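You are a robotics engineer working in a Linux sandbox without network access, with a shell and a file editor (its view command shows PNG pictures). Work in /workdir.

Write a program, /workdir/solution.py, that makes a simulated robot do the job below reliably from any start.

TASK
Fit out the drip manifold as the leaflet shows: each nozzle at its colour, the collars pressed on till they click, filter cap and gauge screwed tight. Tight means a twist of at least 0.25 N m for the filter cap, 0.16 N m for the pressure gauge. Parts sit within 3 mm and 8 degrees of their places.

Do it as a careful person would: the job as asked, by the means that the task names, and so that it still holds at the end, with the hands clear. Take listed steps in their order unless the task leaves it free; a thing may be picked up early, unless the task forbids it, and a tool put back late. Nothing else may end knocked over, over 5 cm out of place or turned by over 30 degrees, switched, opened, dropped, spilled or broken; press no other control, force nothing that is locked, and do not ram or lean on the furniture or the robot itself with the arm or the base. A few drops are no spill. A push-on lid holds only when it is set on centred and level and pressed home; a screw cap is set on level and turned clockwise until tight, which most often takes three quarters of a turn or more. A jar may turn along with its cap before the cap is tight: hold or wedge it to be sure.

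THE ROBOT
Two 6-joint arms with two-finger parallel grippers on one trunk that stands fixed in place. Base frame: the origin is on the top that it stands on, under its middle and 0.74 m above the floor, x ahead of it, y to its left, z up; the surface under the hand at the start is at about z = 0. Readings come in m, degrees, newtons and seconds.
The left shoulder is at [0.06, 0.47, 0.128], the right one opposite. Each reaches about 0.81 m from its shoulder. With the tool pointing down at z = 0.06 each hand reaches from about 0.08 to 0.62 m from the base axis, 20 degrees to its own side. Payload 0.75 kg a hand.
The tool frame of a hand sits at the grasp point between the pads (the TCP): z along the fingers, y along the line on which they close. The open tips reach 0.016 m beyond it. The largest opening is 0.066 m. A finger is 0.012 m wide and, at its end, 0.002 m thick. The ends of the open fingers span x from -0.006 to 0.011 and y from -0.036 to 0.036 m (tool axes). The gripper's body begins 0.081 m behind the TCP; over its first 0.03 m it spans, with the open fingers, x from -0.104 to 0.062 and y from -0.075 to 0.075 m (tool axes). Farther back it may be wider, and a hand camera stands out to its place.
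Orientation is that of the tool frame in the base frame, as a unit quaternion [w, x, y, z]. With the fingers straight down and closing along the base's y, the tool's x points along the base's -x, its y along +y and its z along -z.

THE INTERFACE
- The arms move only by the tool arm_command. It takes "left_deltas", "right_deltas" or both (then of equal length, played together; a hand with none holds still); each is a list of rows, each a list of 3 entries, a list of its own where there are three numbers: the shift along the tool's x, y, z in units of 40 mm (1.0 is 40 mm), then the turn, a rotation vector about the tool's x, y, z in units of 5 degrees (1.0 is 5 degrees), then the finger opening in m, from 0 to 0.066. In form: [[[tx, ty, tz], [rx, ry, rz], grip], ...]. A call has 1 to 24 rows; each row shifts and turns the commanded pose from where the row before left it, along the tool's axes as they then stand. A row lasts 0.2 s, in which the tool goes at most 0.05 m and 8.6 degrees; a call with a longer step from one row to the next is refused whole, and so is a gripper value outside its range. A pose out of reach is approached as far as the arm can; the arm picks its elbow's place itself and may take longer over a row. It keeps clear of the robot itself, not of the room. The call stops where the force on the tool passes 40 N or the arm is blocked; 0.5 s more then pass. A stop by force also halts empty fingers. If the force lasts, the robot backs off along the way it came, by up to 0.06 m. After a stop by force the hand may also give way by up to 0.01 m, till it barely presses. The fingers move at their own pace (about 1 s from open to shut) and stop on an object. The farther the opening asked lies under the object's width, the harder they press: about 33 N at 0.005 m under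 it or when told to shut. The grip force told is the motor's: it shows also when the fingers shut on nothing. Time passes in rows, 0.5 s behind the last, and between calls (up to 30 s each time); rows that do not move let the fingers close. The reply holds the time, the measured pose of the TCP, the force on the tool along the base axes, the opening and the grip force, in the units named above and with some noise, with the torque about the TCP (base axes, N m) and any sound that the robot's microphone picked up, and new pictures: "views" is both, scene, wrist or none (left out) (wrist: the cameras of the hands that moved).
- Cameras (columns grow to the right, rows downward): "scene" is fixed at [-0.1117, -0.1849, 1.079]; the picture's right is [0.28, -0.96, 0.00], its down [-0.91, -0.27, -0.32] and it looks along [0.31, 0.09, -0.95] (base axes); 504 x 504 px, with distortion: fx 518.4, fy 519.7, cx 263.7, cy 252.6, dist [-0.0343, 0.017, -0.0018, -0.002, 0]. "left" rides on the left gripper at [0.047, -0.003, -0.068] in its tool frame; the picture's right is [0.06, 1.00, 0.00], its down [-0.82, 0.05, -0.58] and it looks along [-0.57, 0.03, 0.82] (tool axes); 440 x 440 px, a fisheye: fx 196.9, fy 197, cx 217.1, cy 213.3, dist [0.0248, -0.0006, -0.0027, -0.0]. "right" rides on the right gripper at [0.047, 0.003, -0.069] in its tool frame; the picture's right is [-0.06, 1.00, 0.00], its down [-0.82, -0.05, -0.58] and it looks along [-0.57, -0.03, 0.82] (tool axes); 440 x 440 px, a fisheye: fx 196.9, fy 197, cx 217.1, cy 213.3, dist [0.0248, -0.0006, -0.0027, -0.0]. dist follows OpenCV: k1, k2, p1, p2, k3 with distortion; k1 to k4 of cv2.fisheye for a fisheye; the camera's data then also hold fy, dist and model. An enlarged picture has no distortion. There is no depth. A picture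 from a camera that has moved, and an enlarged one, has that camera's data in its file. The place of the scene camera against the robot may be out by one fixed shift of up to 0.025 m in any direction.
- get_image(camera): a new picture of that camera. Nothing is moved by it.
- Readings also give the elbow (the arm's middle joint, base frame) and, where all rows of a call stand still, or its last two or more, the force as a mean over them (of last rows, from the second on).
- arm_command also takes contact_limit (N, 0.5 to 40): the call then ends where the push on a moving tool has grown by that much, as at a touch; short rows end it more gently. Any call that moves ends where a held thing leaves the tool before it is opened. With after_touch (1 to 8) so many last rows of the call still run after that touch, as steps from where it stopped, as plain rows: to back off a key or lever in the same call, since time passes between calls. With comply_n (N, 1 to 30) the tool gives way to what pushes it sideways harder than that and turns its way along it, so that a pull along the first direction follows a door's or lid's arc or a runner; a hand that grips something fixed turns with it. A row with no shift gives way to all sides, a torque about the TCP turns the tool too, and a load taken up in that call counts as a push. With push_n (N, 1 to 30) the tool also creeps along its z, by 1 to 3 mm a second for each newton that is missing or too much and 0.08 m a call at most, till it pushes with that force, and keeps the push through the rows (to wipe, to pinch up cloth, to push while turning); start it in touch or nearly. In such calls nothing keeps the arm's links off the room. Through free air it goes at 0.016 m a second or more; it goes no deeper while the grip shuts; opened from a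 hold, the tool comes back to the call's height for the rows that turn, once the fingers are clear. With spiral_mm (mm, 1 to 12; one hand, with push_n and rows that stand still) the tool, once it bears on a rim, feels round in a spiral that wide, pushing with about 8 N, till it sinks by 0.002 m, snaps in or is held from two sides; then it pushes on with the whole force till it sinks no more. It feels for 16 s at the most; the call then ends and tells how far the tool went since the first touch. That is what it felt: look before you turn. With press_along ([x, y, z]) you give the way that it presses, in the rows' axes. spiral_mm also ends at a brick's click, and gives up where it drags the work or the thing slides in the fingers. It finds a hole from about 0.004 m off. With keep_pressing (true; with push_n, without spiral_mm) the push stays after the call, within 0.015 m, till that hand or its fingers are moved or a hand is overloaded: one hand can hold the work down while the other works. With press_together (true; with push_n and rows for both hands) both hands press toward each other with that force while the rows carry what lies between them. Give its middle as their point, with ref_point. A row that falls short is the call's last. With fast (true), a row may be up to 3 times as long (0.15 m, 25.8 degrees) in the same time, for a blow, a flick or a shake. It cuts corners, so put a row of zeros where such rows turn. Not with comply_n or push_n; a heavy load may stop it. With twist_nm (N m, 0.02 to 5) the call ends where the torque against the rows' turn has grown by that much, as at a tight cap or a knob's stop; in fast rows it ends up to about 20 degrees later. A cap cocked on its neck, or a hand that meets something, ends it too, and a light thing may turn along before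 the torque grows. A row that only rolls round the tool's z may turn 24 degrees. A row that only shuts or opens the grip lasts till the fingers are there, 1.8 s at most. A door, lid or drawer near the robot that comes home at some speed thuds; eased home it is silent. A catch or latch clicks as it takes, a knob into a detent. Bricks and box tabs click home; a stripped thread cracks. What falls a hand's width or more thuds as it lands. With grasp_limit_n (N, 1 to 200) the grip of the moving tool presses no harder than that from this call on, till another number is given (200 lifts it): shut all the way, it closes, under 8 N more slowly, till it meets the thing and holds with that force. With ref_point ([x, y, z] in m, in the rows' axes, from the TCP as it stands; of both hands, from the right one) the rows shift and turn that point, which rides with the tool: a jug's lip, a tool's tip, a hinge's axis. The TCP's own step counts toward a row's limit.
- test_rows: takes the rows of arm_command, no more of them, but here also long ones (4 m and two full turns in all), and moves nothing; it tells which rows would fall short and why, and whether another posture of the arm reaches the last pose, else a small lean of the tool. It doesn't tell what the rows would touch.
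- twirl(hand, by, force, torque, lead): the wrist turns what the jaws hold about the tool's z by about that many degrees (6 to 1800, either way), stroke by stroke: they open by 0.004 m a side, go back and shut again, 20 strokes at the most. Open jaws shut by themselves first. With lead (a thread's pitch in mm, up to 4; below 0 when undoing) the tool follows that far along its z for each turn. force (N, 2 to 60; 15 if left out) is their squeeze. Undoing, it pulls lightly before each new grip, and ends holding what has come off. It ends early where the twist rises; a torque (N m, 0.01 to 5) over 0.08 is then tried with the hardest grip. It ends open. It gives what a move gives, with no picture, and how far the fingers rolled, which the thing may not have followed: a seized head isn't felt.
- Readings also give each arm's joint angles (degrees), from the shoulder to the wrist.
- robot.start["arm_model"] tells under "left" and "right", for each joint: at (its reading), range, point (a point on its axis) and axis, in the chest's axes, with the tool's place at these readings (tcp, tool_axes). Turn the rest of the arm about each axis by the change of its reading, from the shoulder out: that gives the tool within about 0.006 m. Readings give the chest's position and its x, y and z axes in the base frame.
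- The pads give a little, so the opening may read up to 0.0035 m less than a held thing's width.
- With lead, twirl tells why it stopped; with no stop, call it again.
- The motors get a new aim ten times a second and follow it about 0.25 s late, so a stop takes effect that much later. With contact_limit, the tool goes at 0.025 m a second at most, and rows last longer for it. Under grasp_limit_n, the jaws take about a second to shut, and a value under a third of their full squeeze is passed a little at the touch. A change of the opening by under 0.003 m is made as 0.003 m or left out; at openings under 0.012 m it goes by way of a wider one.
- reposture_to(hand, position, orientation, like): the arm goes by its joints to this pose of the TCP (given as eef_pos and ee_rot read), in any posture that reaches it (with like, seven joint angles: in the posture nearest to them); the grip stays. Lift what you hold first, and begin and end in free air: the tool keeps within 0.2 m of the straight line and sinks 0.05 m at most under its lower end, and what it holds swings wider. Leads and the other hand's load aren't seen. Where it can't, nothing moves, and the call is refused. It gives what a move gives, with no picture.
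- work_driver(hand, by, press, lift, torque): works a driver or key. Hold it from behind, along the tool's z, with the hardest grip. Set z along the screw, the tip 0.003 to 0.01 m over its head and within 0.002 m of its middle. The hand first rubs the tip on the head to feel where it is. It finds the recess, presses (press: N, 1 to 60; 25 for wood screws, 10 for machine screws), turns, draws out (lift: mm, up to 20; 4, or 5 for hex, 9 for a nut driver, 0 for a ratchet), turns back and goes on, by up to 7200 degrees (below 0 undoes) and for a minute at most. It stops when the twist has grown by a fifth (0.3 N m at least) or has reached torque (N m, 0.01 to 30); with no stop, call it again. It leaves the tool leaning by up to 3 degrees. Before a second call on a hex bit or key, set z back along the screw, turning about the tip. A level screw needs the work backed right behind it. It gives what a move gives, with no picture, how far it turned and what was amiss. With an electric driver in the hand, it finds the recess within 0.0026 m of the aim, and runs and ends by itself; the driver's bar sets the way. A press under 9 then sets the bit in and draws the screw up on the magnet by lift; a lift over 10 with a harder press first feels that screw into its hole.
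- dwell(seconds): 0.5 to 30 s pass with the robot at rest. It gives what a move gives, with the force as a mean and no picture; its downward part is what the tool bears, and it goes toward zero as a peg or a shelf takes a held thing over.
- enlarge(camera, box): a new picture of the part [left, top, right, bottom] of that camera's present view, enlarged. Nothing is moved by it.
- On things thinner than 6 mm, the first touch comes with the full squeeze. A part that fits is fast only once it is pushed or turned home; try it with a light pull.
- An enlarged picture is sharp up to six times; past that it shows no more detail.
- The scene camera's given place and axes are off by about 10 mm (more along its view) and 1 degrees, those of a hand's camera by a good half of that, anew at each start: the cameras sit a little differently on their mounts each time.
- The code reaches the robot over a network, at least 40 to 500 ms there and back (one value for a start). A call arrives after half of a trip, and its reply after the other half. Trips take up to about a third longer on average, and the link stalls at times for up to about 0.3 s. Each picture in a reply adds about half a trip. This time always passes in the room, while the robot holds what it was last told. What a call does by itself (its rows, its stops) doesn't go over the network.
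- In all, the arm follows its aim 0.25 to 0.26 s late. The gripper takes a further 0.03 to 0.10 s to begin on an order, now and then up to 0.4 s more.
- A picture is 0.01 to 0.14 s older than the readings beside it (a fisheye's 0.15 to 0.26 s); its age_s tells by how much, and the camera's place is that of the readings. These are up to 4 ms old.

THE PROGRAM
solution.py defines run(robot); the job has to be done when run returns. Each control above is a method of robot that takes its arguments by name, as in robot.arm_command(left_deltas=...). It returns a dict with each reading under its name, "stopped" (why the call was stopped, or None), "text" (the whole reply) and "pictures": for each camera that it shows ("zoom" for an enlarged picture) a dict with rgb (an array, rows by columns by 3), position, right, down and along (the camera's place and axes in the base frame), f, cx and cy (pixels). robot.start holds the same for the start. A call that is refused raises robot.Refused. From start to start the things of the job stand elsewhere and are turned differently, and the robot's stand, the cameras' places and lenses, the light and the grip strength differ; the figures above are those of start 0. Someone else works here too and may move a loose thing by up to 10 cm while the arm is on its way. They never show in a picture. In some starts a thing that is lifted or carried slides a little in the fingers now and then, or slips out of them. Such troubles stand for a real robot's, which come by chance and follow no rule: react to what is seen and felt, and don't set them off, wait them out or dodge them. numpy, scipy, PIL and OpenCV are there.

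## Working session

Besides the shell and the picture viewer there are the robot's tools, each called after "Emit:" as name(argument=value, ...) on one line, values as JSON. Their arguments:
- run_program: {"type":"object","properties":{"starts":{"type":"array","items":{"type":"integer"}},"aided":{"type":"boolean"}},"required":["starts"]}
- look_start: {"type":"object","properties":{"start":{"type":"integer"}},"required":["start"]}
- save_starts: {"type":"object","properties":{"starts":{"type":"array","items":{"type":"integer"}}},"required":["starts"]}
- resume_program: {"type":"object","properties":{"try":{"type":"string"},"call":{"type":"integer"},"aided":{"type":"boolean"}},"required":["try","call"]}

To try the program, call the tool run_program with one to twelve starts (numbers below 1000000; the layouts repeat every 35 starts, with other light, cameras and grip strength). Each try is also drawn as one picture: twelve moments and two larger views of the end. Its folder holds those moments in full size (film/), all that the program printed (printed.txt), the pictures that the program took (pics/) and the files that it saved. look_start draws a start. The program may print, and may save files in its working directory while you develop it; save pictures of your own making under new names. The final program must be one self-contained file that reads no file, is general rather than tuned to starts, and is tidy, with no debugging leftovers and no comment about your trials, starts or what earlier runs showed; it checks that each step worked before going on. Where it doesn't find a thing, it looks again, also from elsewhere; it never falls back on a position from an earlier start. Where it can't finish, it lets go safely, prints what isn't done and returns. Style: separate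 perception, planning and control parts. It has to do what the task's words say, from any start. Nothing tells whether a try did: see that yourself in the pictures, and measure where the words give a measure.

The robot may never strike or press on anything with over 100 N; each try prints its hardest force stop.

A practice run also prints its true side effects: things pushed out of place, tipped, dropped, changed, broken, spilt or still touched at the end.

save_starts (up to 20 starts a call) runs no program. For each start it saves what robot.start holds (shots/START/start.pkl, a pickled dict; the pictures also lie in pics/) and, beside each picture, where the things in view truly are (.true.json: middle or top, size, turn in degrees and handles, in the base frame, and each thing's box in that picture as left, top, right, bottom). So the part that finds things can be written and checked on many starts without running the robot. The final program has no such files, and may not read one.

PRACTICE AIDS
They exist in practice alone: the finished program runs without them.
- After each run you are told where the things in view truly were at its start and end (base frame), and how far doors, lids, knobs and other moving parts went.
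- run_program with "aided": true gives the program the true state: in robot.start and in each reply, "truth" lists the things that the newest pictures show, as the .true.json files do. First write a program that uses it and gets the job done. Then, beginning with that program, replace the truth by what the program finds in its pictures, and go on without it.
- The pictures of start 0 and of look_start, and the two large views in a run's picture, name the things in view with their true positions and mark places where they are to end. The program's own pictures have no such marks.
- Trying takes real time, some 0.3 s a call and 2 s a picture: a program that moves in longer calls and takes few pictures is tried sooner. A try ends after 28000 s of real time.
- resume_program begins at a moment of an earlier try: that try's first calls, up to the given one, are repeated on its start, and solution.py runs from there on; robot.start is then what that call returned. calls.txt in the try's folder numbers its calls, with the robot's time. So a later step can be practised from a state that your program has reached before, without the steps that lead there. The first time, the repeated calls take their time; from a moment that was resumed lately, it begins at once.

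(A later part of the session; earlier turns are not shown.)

```bash
cd /workdir && cat src/e_parts.py && cat src/e_calib.py
```

```text
# ----------------------------------------------------------------------------
# Perception: the loose parts, the leaflet and the nozzle block
# ----------------------------------------------------------------------------

def from_above(view, reach=300):
    """The same picture as a camera looking straight down would take it, with a pixel for each mm on the table."""
    focal, grid = view.pose.p[2] / MM, np.arange(-reach, reach + 1.0)
    axes = np.array([[0.0, -1, 0], [-1, 0, 0], [0, 0, -1]])
    pixels = view.pixels(np.dstack([*np.meshgrid(grid, grid), np.full((len(grid),) * 2, focal)]) @ axes @ view.pose.R)
    rgb = cv2.remap(view.rgb, pixels.astype(np.float32), None, cv2.INTER_CUBIC)
    above = View(dict(rgb=rgb, position=view.pose.p, right=axes[0], down=axes[1], along=axes[2],
                      f=focal, cx=reach, cy=reach))
    above.hidden = ~view.shows(pixels)
    return above


def tint(view, name):
    """How much each pixel looks like a colour; grey and white are told from the table by their lack of warmth."""
    if name in COLOURS:
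        return has_colour(view.hsv, name).astype(np.float32)
    hue, saturation, value = np.moveaxis(view.hsv, -1, 0)
    warmth = np.log((view.smooth[..., 0] + 6) / (view.smooth[..., 2] + 6))
    wood = (np.abs(hue - 33) < 15) & (np.abs(saturation - 0.28) < 0.18) & ~view.hidden
    usual = np.median(warmth[wood]) if wood.sum() > 500 else 0.28
    grey = np.clip((usual - 0.08 - warmth) / 0.12, 0, 1) * (saturation < 0.45)
    return (grey * (value ** 2 if name == "white" else 1)).astype(np.float32)


def spots(above, kind, colour):
    """Where a colour stands out in a patch of about a kind's size: (strength, pixel) for each such place."""
    mask, seen = tint(above, colour), (~above.hidden).astype(np.float32)
    size = {NOZZLE: 6, RING: 20}.get(kind, 0.6 * kind.radius / MM)
    inner, outer = (cv2.GaussianBlur(mask * seen, (0, 0), s) / (cv2.GaussianBlur(seen, (0, 0), s) + 0.05)
                    for s in (size, 2.2 * size))
    response = (inner - outer) * seen
    least = 0.04 if kind is RING else 0.12
    rows, columns = np.nonzero((response >= cv2.dilate(response, disc(size + 4))) & (response > least))
    return [(response[row, column] / least, np.array([column, row], float)) for row, column in zip(rows, columns)]


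def tinted_share(view, pixels, colours):
    pixels = pixels[view.shows(pixels)].round().astype(int)
    tinted = np.max([tint(view, name) for name in colours], axis=0)
    return float(tinted[pixels[:, 1], pixels[:, 0]].mean()) if len(pixels) > 5 else 0.0


def skin_pixels(view, thing, blockers):
    """Where a view would show points of a part's skin."""
    kind, pose = thing.kind, thing.pose
    points = kind.skin[~kind.shape.hides(pose.inv(view.pose.p), kind.skin)]
    for other, place in blockers:
        points = points[~other.hides(place.inv(view.pose.p), place.inv(pose(points)))]
    pixels = view.project(pose(points))
    return pixels[view.shows(pixels)]


def colour_share(view, thing, blockers):
    """The share of a part's visible skin that shows its colours."""
    return tinted_share(view, skin_pixels(view, thing, blockers), thing.kind.tints_of(thing.colour))


def is_gone(view, thing, blockers):
    """Whether a picture shows a part's place well, and hardly any of its colour there."""
    return len(skin_pixels(view, thing, blockers)) >= 20 and colour_share(view, thing, blockers) < 0.15


def best_fit(view, kind, guesses, reach, blockers=(), tries=3):
    """The best fit of a part from some guesses, each a pose and its information, which may be a reach off."""
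    starts = []
    for guess, information in guesses:
        scale = view.scale_at(guess(kind.middle))
        swung, score = shifted_to_edges(view, kind.shape, guess, min(reach * scale, 120), blockers,
                                        max(1.5, round(scale / 2500)))
        shift, ray = swung(kind.middle) - guess(kind.middle), unit(swung(kind.middle) - view.pose.p)
        pull = information[:3, :3] @ ray
        starts.append((score, guess.shifted(shift - ray * (pull @ shift) / (pull @ ray)), guess, information))
    fits = [fit_shape([view], kind.shape, start, information, (11, 8, 5, 3, 2.5, 2), blockers, guess, inner)
            for _, start, guess, information in sorted(starts, key=lambda start: -start[0])[:tries]
            for inner in (2.5, 99)]
    return max(fits, key=lambda fit: fit.support * min(1, fit.count / 30))


def first_good_fit(view, kind, likely, others, reach, blockers, sure=0.7):
    """Fits the likely guesses, and the others only where the support of those is less than sure."""
    fit = best_fit(view, kind, likely, reach, blockers, 2)
    if fit.support < sure and others:
        other = best_fit(view, kind, others, reach, blockers, 5)
        if other.support > fit.support + 0.04:
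            return other
    return fit


def resting_guess(pose):
    level = abs(pose.axis[2]) > 0.997
    if level:
        pose = pose_along(pose.p, np.sign(pose.axis[2]) * UP)
    return pose, spread([0.02, 0.02, 0.0025 if level else 0.004], 0.7 * DEG if level else 10 * DEG)


def recognise(view, kind, colour, eye, point, floors, blockers, last=None):
    """The part that a close picture shows where the ray from eye saw its colour at a point, or None.

    floors: the heights of what it may rest on. last: its pose at the last look, if it has been seen before.
    """
    slope = (point - eye) / (point[2] - eye[2])
    guesses = [resting_guess(kind.resting(eye + slope * (floor + height - eye[2]), tilt, heading * DEG))
               for floor in floors for tilt, height in kind.rests
               for heading in range(0, 360, 15 if np.sin(tilt) > 0.1 else 360)]
    likely = [guess for guess in guesses if guess[0].axis[2] > 0.997] if last is None else [resting_guess(last)]
    fit = first_good_fit(view, kind, likely, guesses, 0.018, blockers)
    thing = Thing(kind, fit.pose, colour)
    note("recognise", kind.name, fit.support, fit.count, colour_share(view, thing, blockers), thing.middle / MM, thing.tilt / DEG)  #DEV
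    if fit.support < 0.52 or fit.count < 30 or colour_share(view, thing, blockers) < kind.tinted:
        return None
    if kind is SCREEN and thing.tilt > 120 * DEG:
        thing.pose = kind.resting(thing.middle, 0)
    return thing


def find_held(view, kind, taken):
    """The pose of a held part in the tool's frame, given how it was taken; None where it is not seen."""
    axes = np.kron(np.eye(2), view.tool.R)
    information = axes @ spread([4 * MM, 1.5 * MM, 4 * MM], np.array([3, 8, 3]) * DEG) @ axes.T
    pad = Pose(PAD)
    slid = [(view.tool @ pad @ Pose(R=about("y", angle * DEG)) @ pad.inv @ taken @ at(z=slide), information)
            for angle in range(-48, 49, 12) for slide in range(4, -25, -4) if slide > -0.5 * kind.height / MM - 5]
    fit = first_good_fit(view, kind, [(view.tool @ taken, information)], slid, 0.004, ())
    note("held", fit.support, fit.count, taken.step_to(aligned(view.tool.inv @ fit.pose, [0, 1, 0])) / np.repeat([MM, DEG], 3))  #DEV
    return aligned(view.tool.inv @ fit.pose, [0, 1, 0]) if fit.support > 0.42 and fit.count > 25 else None


def find_bench(view, bench, blockers):
    """The manifold's frame, shifted to agree with a close picture of it as far as that shows enough of it."""
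    information = spread([2 * MM, 2 * MM, 1 * MM], 0.01 * DEG)
    fit = fit_shape([view], MANIFOLD, bench, information, (14, 10, 7, 5, 3, 2), blockers)
    note("bench", fit.support, fit.count, (fit.pose.p - bench.p) / MM)  #DEV
    return bench.shifted((fit.pose.p - bench.p) * min(1, fit.support * fit.count / 100) * (fit.support > 0.35))


def find_on_seat(view, seat, bench, blockers):
    """The pose of a part that was left on its seat, at home or stuck above it; None where it is not seen there."""
    kind, information = seat.kind, spread([1.5 * MM, 1.5 * MM, 2.5 * MM], 4 * DEG)
    others = [seat.pose(bench, seat.home + rise * MM) for rise in (3, 6, 9, 13, 17, 22)]
    for (rise, tilt, shift), heading in product(COCKED.get(kind, ()), np.arange(0, 360, 20) * DEG):
        middle = seat.pose(bench, seat.home).p + about("z", heading) @ at(shift, 0, rise).p
        others.append(kind.resting(middle, tilt * DEG, heading))
    fit = first_good_fit(view, kind, [(seat.pose(bench, seat.home), information)],
                         [(pose, information) for pose in others], 0.0015, blockers, 1.0 if kind is RING else 0.7)
    note("on seat", fit.support, fit.count, seat.pose(bench, seat.home).step_to(fit.pose) / np.repeat([MM, DEG], 3))  #DEV
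    return fit.pose if fit.support > 0.42 and fit.count > 25 else None


def find_block(above):
    """The best fit of the nozzle block to a view from above."""
    found = []
    for yaw in np.arange(0, 180, 4) * DEG:
        guess = Pose(above.pose.p * [1, 1, 0], about("z", yaw))
        outline = Outline(above.unmasked(), BLOCK, above.pose.inv @ guess)
        shift, score = best_shift(above, outline, 230, 2.0, 1000)
        middle = above.at_height(above.project(guess(UP * BLOCK_TOP * MM)) + shift, BLOCK_TOP * MM)
        found.append((score, Pose(middle * [1, 1, 0], guess.R)))
    flat = spread([0.01, 0.01, 0.001], [0.2 * DEG, 0.2 * DEG, 5 * DEG])
    found.sort(key=lambda item: -item[0])
    fit = max((fit_shape([above], BLOCK, pose, flat, (4, 3, 2)) for _, pose in found[:4]), key=lambda fit: fit.support)
    top = np.array([(x, y, BLOCK_TOP) for x in range(-55, 56, 10) for y in range(-40, 41, 10)]) * MM
    fit.support *= min(1, fit.count / 180) * tinted_share(above, above.project(fit.pose(top)), ["grey"])
    note("block", fit.support, fit.count, fit.pose.p / MM)  #DEV
    return fit


def find_leaflet(views, bench):
    """The leaflet's frame, by a search over the places behind the manifold and a fit; None where it is not seen."""
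    shape, best = leaflet_shape(200), (0.0, bench)
    points, tangents, _ = shape.edges(None)
    shifts = np.array([(x, y, 0) for x in np.arange(120, 290, 5) for y in np.arange(-80, 260, 6)]) * MM
    for yaw in np.arange(-12, 13, 2) * DEG:
        axes = bench.R @ about("z", yaw)
        places, score = bench(shifts)[:, None] + points[::3] @ axes.T, 0
        for view in views:
            pixels, middle = view.project(places), len(places) // 2
            along = unit(view.project(places[middle] + 1e-3 * tangents[::3] @ axes.T) - pixels[middle])
            field = cv2.remap(view.grain(2.5), pixels.astype(np.float32), None, cv2.INTER_NEAREST)
            score = score + (field * np.c_[along[:, 1] ** 2 - along[:, 0] ** 2, -2 * along.prod(1)]).sum((1, 2))
        best = max(best, (score.max(), Pose(bench(shifts[score.argmax()]), axes)), key=lambda item: item[0])
    fit = fit_shape(views, shape, best[1], spread([0.01, 0.01, 0.002], [0.3 * DEG, 2 * DEG, 3 * DEG]), (5, 4, 3, 2))
    note("leaflet", fit.support, fit.count, bench.inv(fit.pose.p) / MM)  #DEV
    return Pose(fit.pose.p * [1, 1, 0], fit.pose.R) if fit.support > 0.35 else None


# ----------------------------------------------------------------------------
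# Perception: colours, the manifold, and where the hands truly are
# ----------------------------------------------------------------------------

# Middle and half width of the hue, in degrees, and the least saturation.
COLOURS = {"red": (-3, 10, 0.42), "yellow": (51, 11, 0.42), "green": (140, 25, 0.33), "blue": (212, 18, 0.45),
           "orange": (26, 18, 0.46), "coral": (5, 12, 0.35)}


def has_colour(hsv, name):
    hue, width, saturation = COLOURS[name]
    return (np.abs((hsv[..., 0] - hue + 180) % 360 - 180) < width) & (hsv[..., 1] > saturation) & (hsv[..., 2] > 0.06)


def hide_fingers(view, mount):
    mask = np.zeros(view.hidden.shape, np.uint8)
    for side in (-1, 1):
        ahead = mount.inv(finger_points(view.gap, side))
        outline = np.clip(view.pixels(ahead[ahead[:, 2] > 0.005]), -3000, 3000).round().astype(np.int32)
        cv2.fillConvexPoly(mask, cv2.convexHull(outline), 1)
    if view.model == "fisheye":
        mask[int(0.85 * len(mask)):] = 1
    view.hidden = cv2.dilate(mask, disc(2 + view.focal[0] / 200)) > 0
    view.forget()


def disc(radius):
    return cv2.getStructuringElement(cv2.MORPH_ELLIPSE, (2 * int(round(radius)) + 1,) * 2)


def blobs(view, mask, height):
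    """The patches of a mask as if they lay at a height: middle pixel, place and area in square mm."""
    _, _, stats, middles = cv2.connectedComponentsWithStats((mask & ~view.hidden).astype(np.uint8))
    sizes, middles = stats[1:, cv2.CC_STAT_AREA], middles[1:]
    places = view.at_height(middles, height)
    cell = np.cross(view.at_height(middles + [1, 0], height) - places,
                    view.at_height(middles + [0, 1], height) - places)
    return [blob for blob, size in zip(zip(middles, places, sizes * np.abs(cell[:, 2]) / MM ** 2), sizes) if size >= 5]


def label_pose(view):
    """The manifold's pose from the row of six coloured fields on its label, or None."""
    fields = [blob for name in NOZZLE_COLOURS for blob in blobs(view, has_colour(view.hsv, name), PLATE * MM)
              if 250 < blob[2] < 1300]
    places, rows = np.array([field[1] for field in fields]), []
    for first in places:
        for last in places:
            if first[1] > last[1] and 0.8 < np.linalg.norm(first - last) / (np.ptp(OUTLET_Y) * MM) < 1.25:
                gaps = np.linalg.norm(np.linspace(first, last, 6)[:, None] - places, axis=-1)
                rows.append((gaps.min(1).max(), list(gaps.argmin(1))))
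    if not rows or min(rows)[0] > 9 * MM:
        return None
    row = min(rows)[1]
    along = places[row[0]] - places[row[-1]]
    level = about("z", np.arctan2(-along[0], along[1]))
    guess = Pose(places[row].mean(0) - level @ LABEL_FIELDS.mean(0), level)
    pixels = np.array([fields[i][0] for i in row])
    step = least_squares(lambda s: np.r_[(view.project(guess.nudged(s)(LABEL_FIELDS)) - pixels).ravel(),
                                         s[:3] / 0.03, s[3:] / (3 * DEG)], np.zeros(6)).x
    return guess.nudged(step)


def label_colours(views, bench):
    """The colour that the label shows for each outlet."""
    patch = np.array([(x, y, 0) for x in np.linspace(-7, 7, 5) for y in np.linspace(-14, 14, 9)]) * MM
    votes = 0
    for view in views:
        pixels = view.project(bench(LABEL_FIELDS[:, None] + patch))
        hsv = cv2.remap(view.hsv, pixels.astype(np.float32), None, cv2.INTER_NEAREST)
        votes = votes + np.array([(has_colour(hsv, name) & view.shows(pixels)).sum(1) for name in NOZZLE_COLOURS])
    return [NOZZLE_COLOURS[i] for i in votes.argmax(0)]


def shifted_to_edges(view, shape, pose, reach, blockers=(), blur=1.5, sigma=None):
    """A pose swung about the camera so that the shape's outline lies best on the edges, with the score."""
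    back = view.pose.inv
    outline = Outline(view, shape, back @ pose, [(other, back @ place) for other, place in blockers])
    if len(outline.points) < 12:
        return pose, 0.0
    shift, score = best_shift(view, outline, reach, blur, sigma)
    middle = np.median(outline.pixels, axis=0)
    return view.pose @ Pose(R=turn_between(view.rays(middle), view.rays(middle + shift))) @ back @ pose, score


def find_manifold(wide, close, expected):
    """Fits the manifold to a fisheye picture and an enlarged one from the same place."""
    guesses = [label_pose(wide)]
    if expected is not None:
        guesses.append(shifted_to_edges(wide, MANIFOLD, expected, 25)[0])
    loose = spread(0.02, 5 * DEG)
    fits = [fit_shape([wide], MANIFOLD, guess, loose, (6, 4, 3, 2)) for guess in guesses if guess is not None]
    if not fits:
        return None
    fit = fit_shape([wide, close], MANIFOLD, max(fits, key=lambda f: f.support).pose, loose, (4, 3, 2, 1.5))
    return fit if fit.support > 0.55 and fit.count > 300 else None


def find_mount(views, told):
    """The camera's frame in the tool's, from the fingers in pictures with one and the same opening."""
    shape, sights = fingers_shape(views[0].gap), [view.placed(Pose()).unmasked() for view in views]
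    loose = spread(8 * MM, 0.7 * DEG)
    starts = [shifted_to_edges(sight, shape, told.inv.shifted([0, 0, depth]), 0.15 * sight.focal[0])
              for sight in sights[:4] for depth in (-0.007, 0, 0.007)]
    fits = [fit_shape(sights, shape, start, loose, (5, 3, 2, 1.5), prior=told.inv)
            for start, _ in sorted(starts, key=lambda item: -item[1])[:4]]
    return max(fits, key=lambda fit: fit.support)


def calibrate(arms, sightings, fingers, bench):
    """Finds the manifold's place and each arm's joint offsets, camera mount and foot; returns the place and misfits.

    A sighting is (arm, read joints, the manifold's pose in the camera's frame); fingers holds each arm's Fit.
    """
    usual = np.r_[np.array([1, 1, 1, 4, 4, 4]) * DEG, [8 * MM] * 3, [0.7 * DEG] * 3, [6 * MM] * 3]

    def unpack(x):
        return (Pose([x[0], x[1], 0], about("z", x[2])),
                {arm: (part[:6], arm.told_mount.nudged(part[6:12]), part[12:])
                 for arm, part in zip(arms, x[3:].reshape(len(arms), -1))})

    def misses(x):
        place, builds = unpack(x)
        found = []
        for arm, joints, seen in sightings:
            offsets, mount, foot = builds[arm]
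            step = arm.nominal.forward(joints + offsets).shifted(foot).step_to(place @ seen.inv @ mount.inv)
            found.append(step / np.repeat([0.5 * MM, 0.17 * DEG], 3))
        for arm, fit in fingers.items():
            root = np.linalg.cholesky(np.linalg.inv(fit.covariance + np.linalg.inv(spread(0.2 * MM, 0.15 * DEG))))
            found.append(root.T @ fit.pose.step_to(builds[arm][1].inv))
        return np.concatenate(found + [x[3:] / np.tile(usual, len(arms))])

    start = np.r_[bench.p[:2], np.arctan2(bench.R[1, 0], bench.R[0, 0]), np.zeros(len(usual) * len(arms))]
    rough = least_squares(misses, start, loss="soft_l1", x_scale=0.01, max_nfev=25).x
    solution = least_squares(misses, rough, loss="cauchy", f_scale=2.5, x_scale=0.01, max_nfev=15)
    place, builds = unpack(solution.x)
    for arm in arms:
        arm.offsets, arm.mount, foot = builds[arm]
        arm.linkage.shoulder = arm.nominal.shoulder + foot
    return place, np.sqrt(np.mean(solution.fun[:6 * len(sightings)].reshape(-1, 6) ** 2, axis=1))
```

```bash
cd /workdir && cat src/h_job.py && cat src/d_models.py
```

```text
# ----------------------------------------------------------------------------
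# The cell: two arms at a bench, and what is known to stand on it
# ----------------------------------------------------------------------------

WIDE = (122, 40, 312, 200)          # the part of a hand's picture that the fingers leave free
SIGHT = (217, 125)                  # a pixel in the middle of that part

# Where the left hand looks at the manifold from, in its frame: x, y, z in mm, then yaw, lean and roll in degrees.
SIGHTING_POSES = [(0, 60, 175, -60, 20, 0), (30, 200, 190, -100, 0, 0), (-40, 110, 160, -20, 25, 20),
                  (40, 130, 165, -125, -10, -20), (-30, 230, 200, -80, -20, 15), (20, 150, 165, 30, -10, 0),
                  (-10, 100, 145, -50, 0, -15), (-30, 170, 200, -55, 15, 32)]

# The points of the table that a first and a second search look at, in the manifold's frame.
FIRST_SEARCH = [(-150, -80), (150, -80), (150, -340), (-130, -320), (-150, 200), (130, 200), (150, 460), (-150, 460)]
SECOND_SEARCH = [(0, 50), (0, -130), (-220, -20), (-200, -240), (-30, -420), (90, -230), (240, -260), (200, -450),
                 (0, 230), (110, 90), (-220, 130), (-230, 340), (-60, 380), (0, 560), (200, 380), (220, 540)]


class Cell:
    def __init__(self, robot):
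        self.link = Link(robot)
        self.arms = (Arm(self.link, "left"), Arm(self.link, "right"))
        self.active = None                  # the arm that is at work; the other one is parked
        self.bench = self.leaflet = self.block = None       # the frames of the manifold, leaflet and nozzle block
        self.block_support = 0.27           # what a fit has to beat to be taken for the block
        self.loose, self.fitted = [], []
        self.ring_board = []                # the room round the ring's holder, where nothing is to be set down

    # What is in the way

    def furniture(self):
        return room_solids(self.bench) + ([] if self.bench is None else leaflet_solids(self.leaflet, self.bench))

    def holders(self):
        return (([] if self.bench is None else manifold_solids(self.bench))
                + ([] if self.block is None else [box(self.block, (-62, 62), (-45, 45), (0, BLOCK_TOP))]))

    def obstacles(self, arm, without=()):
        other = self.arms[arm is self.arms[0]]
        tool, (_, _, elbow, wrist, _, _), _ = other.linkage.frames(other.linkage.inverse(self.parking(other)))
        parked = [post(tool, 110, -210, -55), post(tool, 60, -60, 20),
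                  post(pose_along(elbow, wrist - elbow), 50, -30, 330)]
        things = [thing for thing in self.loose + self.fitted if thing not in without]
        return Obstacles([TABLE] + parked + self.furniture() + self.holders() + thing_solids(things))

    def blockers(self, point, without=None):
        """The shapes, with their poses, that may hide something at a point."""
        near = [thing for thing in self.loose + self.fitted if level_distance(thing.middle, point) < 0.12]
        return [(MANIFOLD, self.bench)] * bool(abs(self.bench.inv(point)[0]) < 0.13) + shapes(near, without)

    def floors(self, point):
        """The heights on which a part at a point may rest."""
        near = Obstacles(self.holders()).clearance(np.array([[*point[:2], 0.008, 0.0]])) < 0.015
        return [0.0, PLATE * MM] if near else [0.0]

    def free_spots(self, near):
        """Some bare places on the table, those nearest to a point first."""
        obstacles = Obstacles(self.furniture() + self.holders() + thing_solids(self.loose) + self.ring_board)
        grid = [self.bench(at(x, y).p) for x in range(-200, 200, 20) for y in range(-400, 500, 20)]
        found = []
        for spot in sorted(grid, key=lambda spot: level_distance(spot, near)):
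            if (len(found) < 6 and all(level_distance(spot, other) > 0.09 for other in found)
                    and obstacles.clearance(np.array([[*spot[:2], 0.01, 0.0]]), 0.08) > 0.072):
                found.append(spot)
        return found

    # Getting about

    @staticmethod
    def parking(arm):
        return Pose(arm.nominal.shoulder * [1, 1, 0] + [0.33, 0, 0.26], tool_axes(0))

    def travel(self, arm, tool, margin=0.02, opening=None, load=NO_LOAD):
        """Takes a hand to a pose by a clear way, after parking the other one, and sets the fingers as it goes."""
        if self.active not in (None, arm):
            self.park(self.active)
        self.active = arm
        goal = arm.linkage.inverse(tool)
        if not within_limits(goal):
            raise Setback("a pose is out of reach")
        body = Body(arm.linkage, max(arm.gap, opening or 0), load)
        route = plan_high_route(body, arm.joints, goal, self.obstacles(arm), margin)
        if route is None:
            raise Setback("no clear way was found")
        arm.opening = opening or arm.opening
        stopped = arm.drive(timed(arm.linkage, route, 0.03 if len(load) else 0.04))
        if stopped:
            raise Setback(stopped)

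    def lift(self, arm):
        """Takes a hand a little way straight up, unless that would bring the arm against the furniture."""
        above = arm.tool.shifted(0.03 * UP)
        joints = arm.linkage.inverse(above)
        if within_limits(joints) and Body(arm.linkage, arm.gap).clearance(joints, Obstacles(self.furniture())) > 0:
            arm.go(above, 0.008)

    def park(self, arm):
        self.travel(arm, self.parking(arm), opening=OPEN)
        self.active = None

    def face(self, point, distance, arms=None, shunned=()):
        """Brings the camera of one of the hands over a point and returns that arm, or None where none gets there."""
        options = []
        for arm in arms or self.arms:
            look = plan_look(arm.linkage, arm.mount, arm.lens.rays(SIGHT), point, distance, self.obstacles(arm),
                             arm.joints, shunned)
            options.append(look and (look[0] + 0.7 * (arm is not self.active), look[1], arm))
        if cheapest(options) is None:
            return None
        _, tool, arm = cheapest(options)
        self.travel(arm, tool, 0.03, OPEN)
        return arm

    # Finding the manifold

    def calibrate(self):
        """Finds the manifold, and by it and by the fingers how the arms truly stand. Returns the label's colours."""
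        looks, fingers = [], {}
        for arm in self.arms:
            self.park(arm)
        for arm in self.arms:
            own = self.sight_manifold(arm)
            steps = [arm.told_mount.step_to(look.read.inv @ look.wide.told) for look in own]
            arm.told_mount = arm.told_mount.nudged(np.mean(steps, axis=0))
            fingers[arm] = find_mount([look.wide for look in own] + [arm.look((117, 130, 317, 330))], arm.told_mount)
            arm.mount = fingers[arm].pose.inv
            looks += own
        self.adjust(self.arms, looks, fingers)
        for look in looks:
            look.fit(self.bench)
        misfits = self.adjust(self.arms, looks, fingers)
        note("calibrated", self.bench.p / MM, len(misfits), misfits.max(), [fit.support for fit in fingers.values()])  #DEV
        if np.median(misfits) > 2.5:
            raise Setback("the pictures of the manifold do not agree")
        self.leaflet = find_leaflet([look.wide for look in looks], self.bench)
        return label_colours([look.close for look in looks], self.bench)

    def sight_manifold(self, arm):
        """Looks for the manifold with one hand, and then at it from many sides."""
        side, looks = -arm.linkage.sign, []
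        for x, y, z in ((0.3, 0.03, 0.21), (0.3, 0.15, 0.28), (0.22, 0.05, 0.25), (0.38, 0.1, 0.27)):
            self.travel(arm, Pose([x, side * (y + 0.08 * (side < 0)), z], tool_axes(0, 0, side * 15 * DEG)), 0.04)
            looks.append(Sighting(arm, self.bench))
            if looks[-1].seen is not None:
                break
        else:
            raise Setback("the manifold was not found")
        self.bench = self.bench or looks[-1].wide.pose @ looks[-1].seen
        self.adjust([arm], looks, {})
        for x, y, z, yaw, lean, roll in SIGHTING_POSES:
            tool = self.bench @ Pose(at(x, y if side > 0 else 90 - y, z).p,
                                     tool_axes(side * yaw * DEG, lean * DEG, side * roll * DEG))
            if within_limits(arm.linkage.inverse(tool)):
                self.travel(arm, tool, 0.04)
                looks.append(Sighting(arm, self.bench))
        return looks

    def adjust(self, arms, looks, fingers):
        sightings = [(look.arm, look.arm.place(look.wide).joints, look.seen) for look in looks if look.seen is not None]
        self.bench, misfits = calibrate(arms, sightings, fingers, self.bench)
        for look in looks:
            look.arm.place(look.wide)
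            look.arm.place(look.close)
        return misfits

    # Finding the parts

    def missing(self, seats):
        """The kinds and colours of which fewer parts are known to lie about than these seats need."""
        needed, known = (Counter((item.kind, item.colour) for item in items) for items in (seats, self.loose))
        return sorted(needed - known, key=lambda item: KINDS.index(item[0]))

    def search(self, seats, points, thorough):
        """Looks at one point after another till a part is known for each seat."""
        for point in points:
            if self.missing(seats):
                arm = self.face(point, 0.25 if thorough else 0.31)
                if arm is not None:
                    self.scan(arm, seats, point, thorough)

    def on_table(self, places):
        return [self.bench(at(x, y).p) for x, y in places]

    def scan(self, arm, seats, centre, thorough):
        """Takes a wide picture, and a close one of each patch of colour in it that no known thing accounts for."""
        above = from_above(arm.look())
        eye = above.pose.p
        if not self.fitted:
            block = find_block(above)
            fixed = Obstacles(self.furniture() + manifold_solids(self.bench))
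            room = fixed.clearance(np.r_[block.pose.p + 0.01 * UP, 0][None])
            if block.support > self.block_support and room > 0.02:
                self.block, self.block_support = block.pose, block.support
        for kind, colour in self.missing(seats):
            found = [spot for name in kind.tints_of(colour)[:1 + thorough] for spot in spots(above, kind, name)]
            for strength, pixel in sorted(found, key=lambda spot: -spot[0])[:40]:
                point = above.at_height(pixel, kind.rests[0][1])
                known = self.furniture() + thing_solids(self.loose + self.fitted)
                if not thorough:
                    known += [box(self.bench, (-53, -28), (-141, 141), (0, 17))] if kind is NOZZLE else self.holders()
                if (level_distance(point, centre) < 0.23 and (thorough or strength > 1.3)
                        and (kind, colour) in self.missing(seats)
                        and in_sight(eye, above.at_height(pixel, min(point[2], PLATE * MM)), known)):
                    close = arm.look_at(point, kind.size + 0.025)
                    self.add(recognise(close, kind, colour, eye, point, self.floors(point), self.blockers(point)))

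    def add(self, thing):
        """Takes a newly seen part on the list, unless it is where another thing is known to be."""
        if thing is not None and Obstacles(thing_solids(self.loose + self.fitted) + manifold_solids(self.bench)
                                           + self.furniture()).clearance(np.r_[thing.middle, 0][None]) > 2 * MM:
            self.loose.append(thing)
            if thing.kind is RING and not self.ring_board:
                self.ring_board = [post(Pose(thing.middle * [1, 1, 0]), 90, 0, 30)]


class Sighting:
    """A wide and a close picture from one hand, and the manifold's pose in the camera's frame if they show it."""

    def __init__(self, arm, bench):
        self.arm, self.read = arm, arm.read_tool()
        self.wide, self.close = arm.look(), arm.look(WIDE)
        self.seen = None
        self.fit(bench)

    def fit(self, bench):
        fit = find_manifold(self.wide, self.close, bench)
        self.seen = fit and self.wide.pose.inv @ fit.pose


# ----------------------------------------------------------------------------
# What the things look like (sizes in mm)
# ----------------------------------------------------------------------------

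def at(x=0.0, y=0.0, z=0.0):
    return Pose(np.array([x, y, z]) * MM)


# The manifold's frame lies on the table under its pipe, between outlets 3 and 4; y runs toward the filter.
PLATE = 16.3
NOZZLE_COLOURS = ("red", "yellow", "green")
OUTLET_Y = 115.0 - 46.0 * np.arange(6)
STUD_Y, HOUSING_Y = 177.8, 254.4
LABEL_FIELDS = np.array([(-40.1, y, PLATE) for y in OUTLET_Y]) * MM

OUTLET_TOP, STUD_TOP, SHOULDER, NECK_TOP = 73.7, 76.2, 75.6, 92.3
OUTLETS = [Lathe([(11, 42), (11, 55.6), (14.5, 55.6), (14.5, 64.7), (11, 64.7), (11, OUTLET_TOP), (6.12, OUTLET_TOP),
                  (5.1, 72.7), (5.1, 52), (0, 52)], rims=[2, 3, 5, 6, 7], walls=[2, 4], pose=at(y=y), around=40)
           for y in OUTLET_Y]
STUD = Lathe([(11, 50), (11, 66.1), (4.95, 66.1), (4.95, 75), (4, STUD_TOP), (0, STUD_TOP)], rims=[1, 2, 4],
             walls=[0, 2], pose=at(y=STUD_Y))
HOUSING = Lathe([(23.8, PLATE), (23.8, 54.8), (26.7, 54.8), (26.7, SHOULDER), (20.8, SHOULDER), (20.8, NECK_TOP),
                 (16.95, NECK_TOP), (15.7, 91.1), (15.7, 54), (0, 54)], rims=[0, 2, 3, 5, 6, 7], walls=[0, 2, 4],
                pose=at(y=HOUSING_Y), around=64)
PIPE = Lathe([(0, -142), (16.4, -142), (16.4, 235), (0, 235)], rims=[], walls=[1],
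             pose=Pose([0, 0, 35.7 * MM], about("x", -np.pi / 2)))


def manifold_shape():
    corners = [(-53.6, -164.8, PLATE), (53.6, -164.8, PLATE), (53.6, 305.1, PLATE), (-53.6, 305.1, PLATE)]
    label = [((-27.7, -140.3, PLATE), (-27.7, 140.3, PLATE))]
    label += [((-53, y, PLATE), (-27.7, y, PLATE)) for y in (-140.3, 140.3)]
    for y in OUTLET_Y:
        label += [((x, y - 16, PLATE), (x, y + 16, PLATE)) for x in (-49.55, -30.7)]
        label += [((-46.5, y + end, PLATE), (-33.7, y + end, PLATE)) for end in (-18.75, 18.75)]
    return Shape(Lines(list(zip(corners, np.roll(corners, 1, 0))), 12), Lines(label, 3.5),
                 *OUTLETS, STUD, HOUSING, PIPE)


MANIFOLD = manifold_shape()


def frame_lines(width, depth, z=0.0, spacing=6):
    corners = np.array([(-1, -1, 0), (1, -1, 0), (1, 1, 0), (-1, 1, 0)]) * [width / 2, depth / 2, 0] + [0, 0, z]
    return Lines(list(zip(corners, np.roll(corners, 1, 0))), spacing)


BLOCK_TOP = 16.0
BLOCK = Shape(frame_lines(122, 89, BLOCK_TOP, 4),
              *[Lathe([(5.3, BLOCK_TOP), (5.3, 3)], rims=[0], walls=[], pose=at(x, y), around=16)
                for x in (-41, 0, 41) for y in (-25, 25)])
LEAFLET_LEAN = Pose(R=about("y", 25 * DEG))         # its frame lies in the middle of its lower edge


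def leaflet_shape(height):
    low, high = (LEAFLET_LEAN([[0, -212, z], [0, 212, z]]) for z in (0, height))
    return Shape(Lines([low, (low[0], high[0]), (low[1], high[1])], 5))


class Kind:
    """A sort of part. Its frame lies in the middle of its foot, with z up its axis.

    bulk: cylinders (radius, low, high) that enclose it. tints: its colours, which cover at least the share tinted of
    it. rests: the ways in which it comes to lie, each a tilt in degrees and the height of its middle; stopovers:
    those of them in which it can be set down. The fingertips take it aside of its axis, where it is width thick, with
    squeeze newtons; grips are the heights for that when they come from its end and from its side.
    """

    def __init__(self, name, lathe, bulk, tints, tinted, rests, stopovers, width, grips, squeeze, aside=0.0):
        self.name, self.shape, self.bulk, self.tints, self.tinted = name, Shape(lathe), bulk, tints, tinted
        self.rests = [(tilt * DEG, height * MM) for tilt, height in rests]
        self.stopovers = [self.rests[i] for i in stopovers]
        self.width, self.grips, self.squeeze, self.aside = width * MM, np.array(grips) * MM, squeeze, aside * MM
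        self.radius, self.height = lathe.profile.max(0)
        self.middle = UP * self.height / 2
        self.size = np.hypot(self.radius, self.height / 2)
        self.skin = np.vstack([lathe.circle[::4] * r + UP * z for a, b in zip(lathe.profile, lathe.profile[1:])
                               for r, z in np.linspace(a, b, int(np.linalg.norm(b - a) / (3 * MM)) + 3)[1:-1]])

    def tints_of(self, colour):
        return [colour] if colour else self.tints

    def resting(self, middle, tilt, heading=0.0):
        axes = about("z", heading) @ about("y", tilt)
        return Pose(middle - axes @ self.middle, axes)


SCREEN = Kind("filter screen",
              Lathe([(0, 0), (13.95, 0), (15.45, 2.4), (15.45, 9), (14.85, 9), (14.85, 53.6), (15.45, 53.6),
                     (15.45, 59.5), (13.95, 62), (0, 62)], rims=[1, 2, 3, 6, 7, 8], walls=[2, 4, 6]),
              bulk=[(15.5, 0, 62)], tints=["orange"], tinted=0.08, rests=[(0, 31), (90, 15.4)], stopovers=[0, 1],
              width=30.5, grips=(48, 50), squeeze=15)
RING = Kind("sealing ring",
            Lathe([(22.6, 0), (27, 0), (27, 5), (21.4, 5), (21.4, 1.5), (22.6, 0)],
                  rims=[1, 2, 3, 4], walls=[1], around=64),
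            bulk=[(27, 0, 5)], tints=["coral"], tinted=0.5, rests=[(0, 18.5), (0, 2.5), (20, 14)], stopovers=[1],
            width=5.6, grips=(1.8, 1.8), squeeze=10, aside=24.2)
CAP = Kind("filter cap",
           Lathe([(0, 40), (22, 40), (22, 0), (27, 0), (27, 39.3), (26, 43.4), (15, 46.4), (0, 48)], rims=[2, 3, 5],
                 walls=[3, 4], around=64),
           bulk=[(27.5, 0, 48)], tints=["blue"], tinted=0.3, rests=[(0, 24), (90, 27), (180, 24)], stopovers=[0, 1],
           width=54, grips=(24, 22), squeeze=20)
GAUGE = Kind("pressure gauge",
             Lathe([(0, 9), (6.3, 9), (6.3, 0), (11, 0), (11, 18), (21, 18), (21, 33), (19.7, 34.2), (0, 34.2)],
                   rims=[2, 3, 5, 6, 7], walls=[3, 5], around=56),
             bulk=[(11, 0, 18), (21, 18, 34)], tints=["white", "grey"], tinted=0.4,
             rests=[(0, 17), (0, 25), (62, 18), (90, 21), (180, 17)], stopovers=[0, 3, 2],
             width=42, grips=(21, 26), squeeze=20)
NOZZLE = Kind("nozzle",
              Lathe([(0, 0), (3.6, 0), (4.85, 1.5), (4.85, 13), (10.5, 13), (10.5, 16), (6.05, 16), (6.05, 35),
                     (2.9, 39.2), (2.9, 44), (4, 44), (2.45, 52), (0, 52)],
                    rims=[1, 4, 5, 10, 11], walls=[2, 4, 6, 7, 8, 10], around=40),
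              bulk=[(5, 0, 13), (10.5, 13, 16), (6, 16, 37), (4, 37, 52)], tints=NOZZLE_COLOURS, tinted=0.5,
              rests=[(0, 27), (102, 8), (66, 15)], stopovers=[1], width=12, grips=(19, 26), squeeze=25)
STEM_GRIPS = (8 * MM, 3.5 * MM)             # fingers that come from a nozzle's foot have to stay short of its flange
COLLAR = Kind("lock collar",
              Lathe([(11.5, 0), (14.97, 0), (14.97, 16), (6.45, 16), (6.45, 13.2), (11.5, 13.2), (11.5, 0)],
                    rims=[0, 1, 2, 3], walls=[1]),
              bulk=[(15, 0, 16)], tints=["grey"], tinted=0.5, rests=[(0, 8), (180, 8), (90, 15)], stopovers=[0, 2],
              width=30, grips=(5, 8.5), squeeze=25)
KINDS = (RING, CAP, SCREEN, NOZZLE, COLLAR, GAUGE)
SCREWED = (CAP, GAUGE)
PITCH = 3 * MM

# How parts get stuck over their seats: the rise of the middle, the tilt in degrees, and the shift toward the low side.
COCKED = {RING: [(12, 17, 0), (12, 25, 3.5), (20, 18, 0)], COLLAR: [(12, 18, 0), (20, 18, 0), (10, 9, 0)]}


class Thing:
    """One part, and where it was last seen. Only nozzles have a colour."""

    def __init__(self, kind, pose, colour=None):
        self.kind, self.pose, self.colour = kind, pose, colour

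    @property
    def middle(self):
        return self.pose(self.kind.middle)

    @property
    def tilt(self):
        return angle_between(self.pose.axis, UP)


def shapes(things, without=None):
    return [(thing.kind.shape, thing.pose) for thing in things if thing is not without]


class Seat:
    """The place of one part on the manifold. Its heights are those of the part's foot.

    gates: where the part has to be well centred on its way down. landing: where it is to come to rest, before it is
    pressed or turned on to home. twist: the torque, in N m, that makes a screwed part tight.
    """

    def __init__(self, kind, y, gates, landing, home, colour=None, twist=None):
        self.kind, self.y, self.colour, self.twist = kind, y, colour, twist
        self.gates, self.landing, self.home = np.array(gates) * MM, landing * MM, home * MM
        self.thing = None               # the part that has been fitted here
        self.name = f"{colour or ''} {kind.name}".strip()
        if y in OUTLET_Y:
            self.name += f" at outlet {list(OUTLET_Y).index(y) + 1}"

    def pose(self, bench, height):
        return bench @ Pose([0, self.y * MM, height])


def leaflet_steps(colours):
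    """The steps of the leaflet in their order; within a step the order is free."""
    return [[Seat(SCREEN, HOUSING_Y, [NECK_TOP], 54, 54)],
            [Seat(RING, HOUSING_Y, [116], 106.5, SHOULDER)],
            [Seat(CAP, HOUSING_Y, [116, NECK_TOP], 89.3, 80.5, twist=0.25)],
            [Seat(GAUGE, STUD_Y, [STUD_TOP], 70.6, 66.1, twist=0.16)],
            [Seat(NOZZLE, y, [OUTLET_TOP], 60.7, 60.7, colour) for y, colour in zip(OUTLET_Y, colours)],
            [Seat(COLLAR, y, [113, 98], 66.5, 64.8) for y in OUTLET_Y]]


# Cuts through a finger, in the tool's frame: z, least and most x, least and most y beyond half the gap.
FINGER = np.array([[16.5, -1.3, 8.7, 0, 1.7], [-17, -13.3, 15.3, 3.3, 16.7],
                   [-45, -23.4, 21, 6.1, 25], [-58, -28, 24, 7.4, 26]])


def finger_points(gap, side, step=6.0):
    """Points on the skin of one finger."""
    points = []
    for z in np.linspace(FINGER[0, 0], FINGER[-1, 0], int(np.ptp(FINGER[:, 0]) / step) + 1):
        x0, x1, y0, y1 = (np.interp(-z, -FINGER[:, 0], column) for column in FINGER[:, 1:].T)
        points += [(x, side * (y + gap / 2 / MM), z) for y in (y0, y1)
                   for x in np.linspace(x0, x1, int((x1 - x0) / 12) + 2)]
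    return np.array(points) * MM


def fingers_shape(gap):
    half, sides = gap / 2 / MM, (-1, 1)
    tips = [((8.66, s * half, 16.6), (-1.32, s * half, 16.6)) for s in sides]
    inner = [((-1.32, s * half, 16.6), (-16.92, s * (half + 4.3), -27)) for s in sides]
    outer = [((8.66, s * (half + 1.68), 16.6), (15.34, s * (half + 16.72), -17)) for s in sides]
    return Shape(Lines(tips, 0.8), Lines(inner, 2.2), Lines(outer, 1.6))
```

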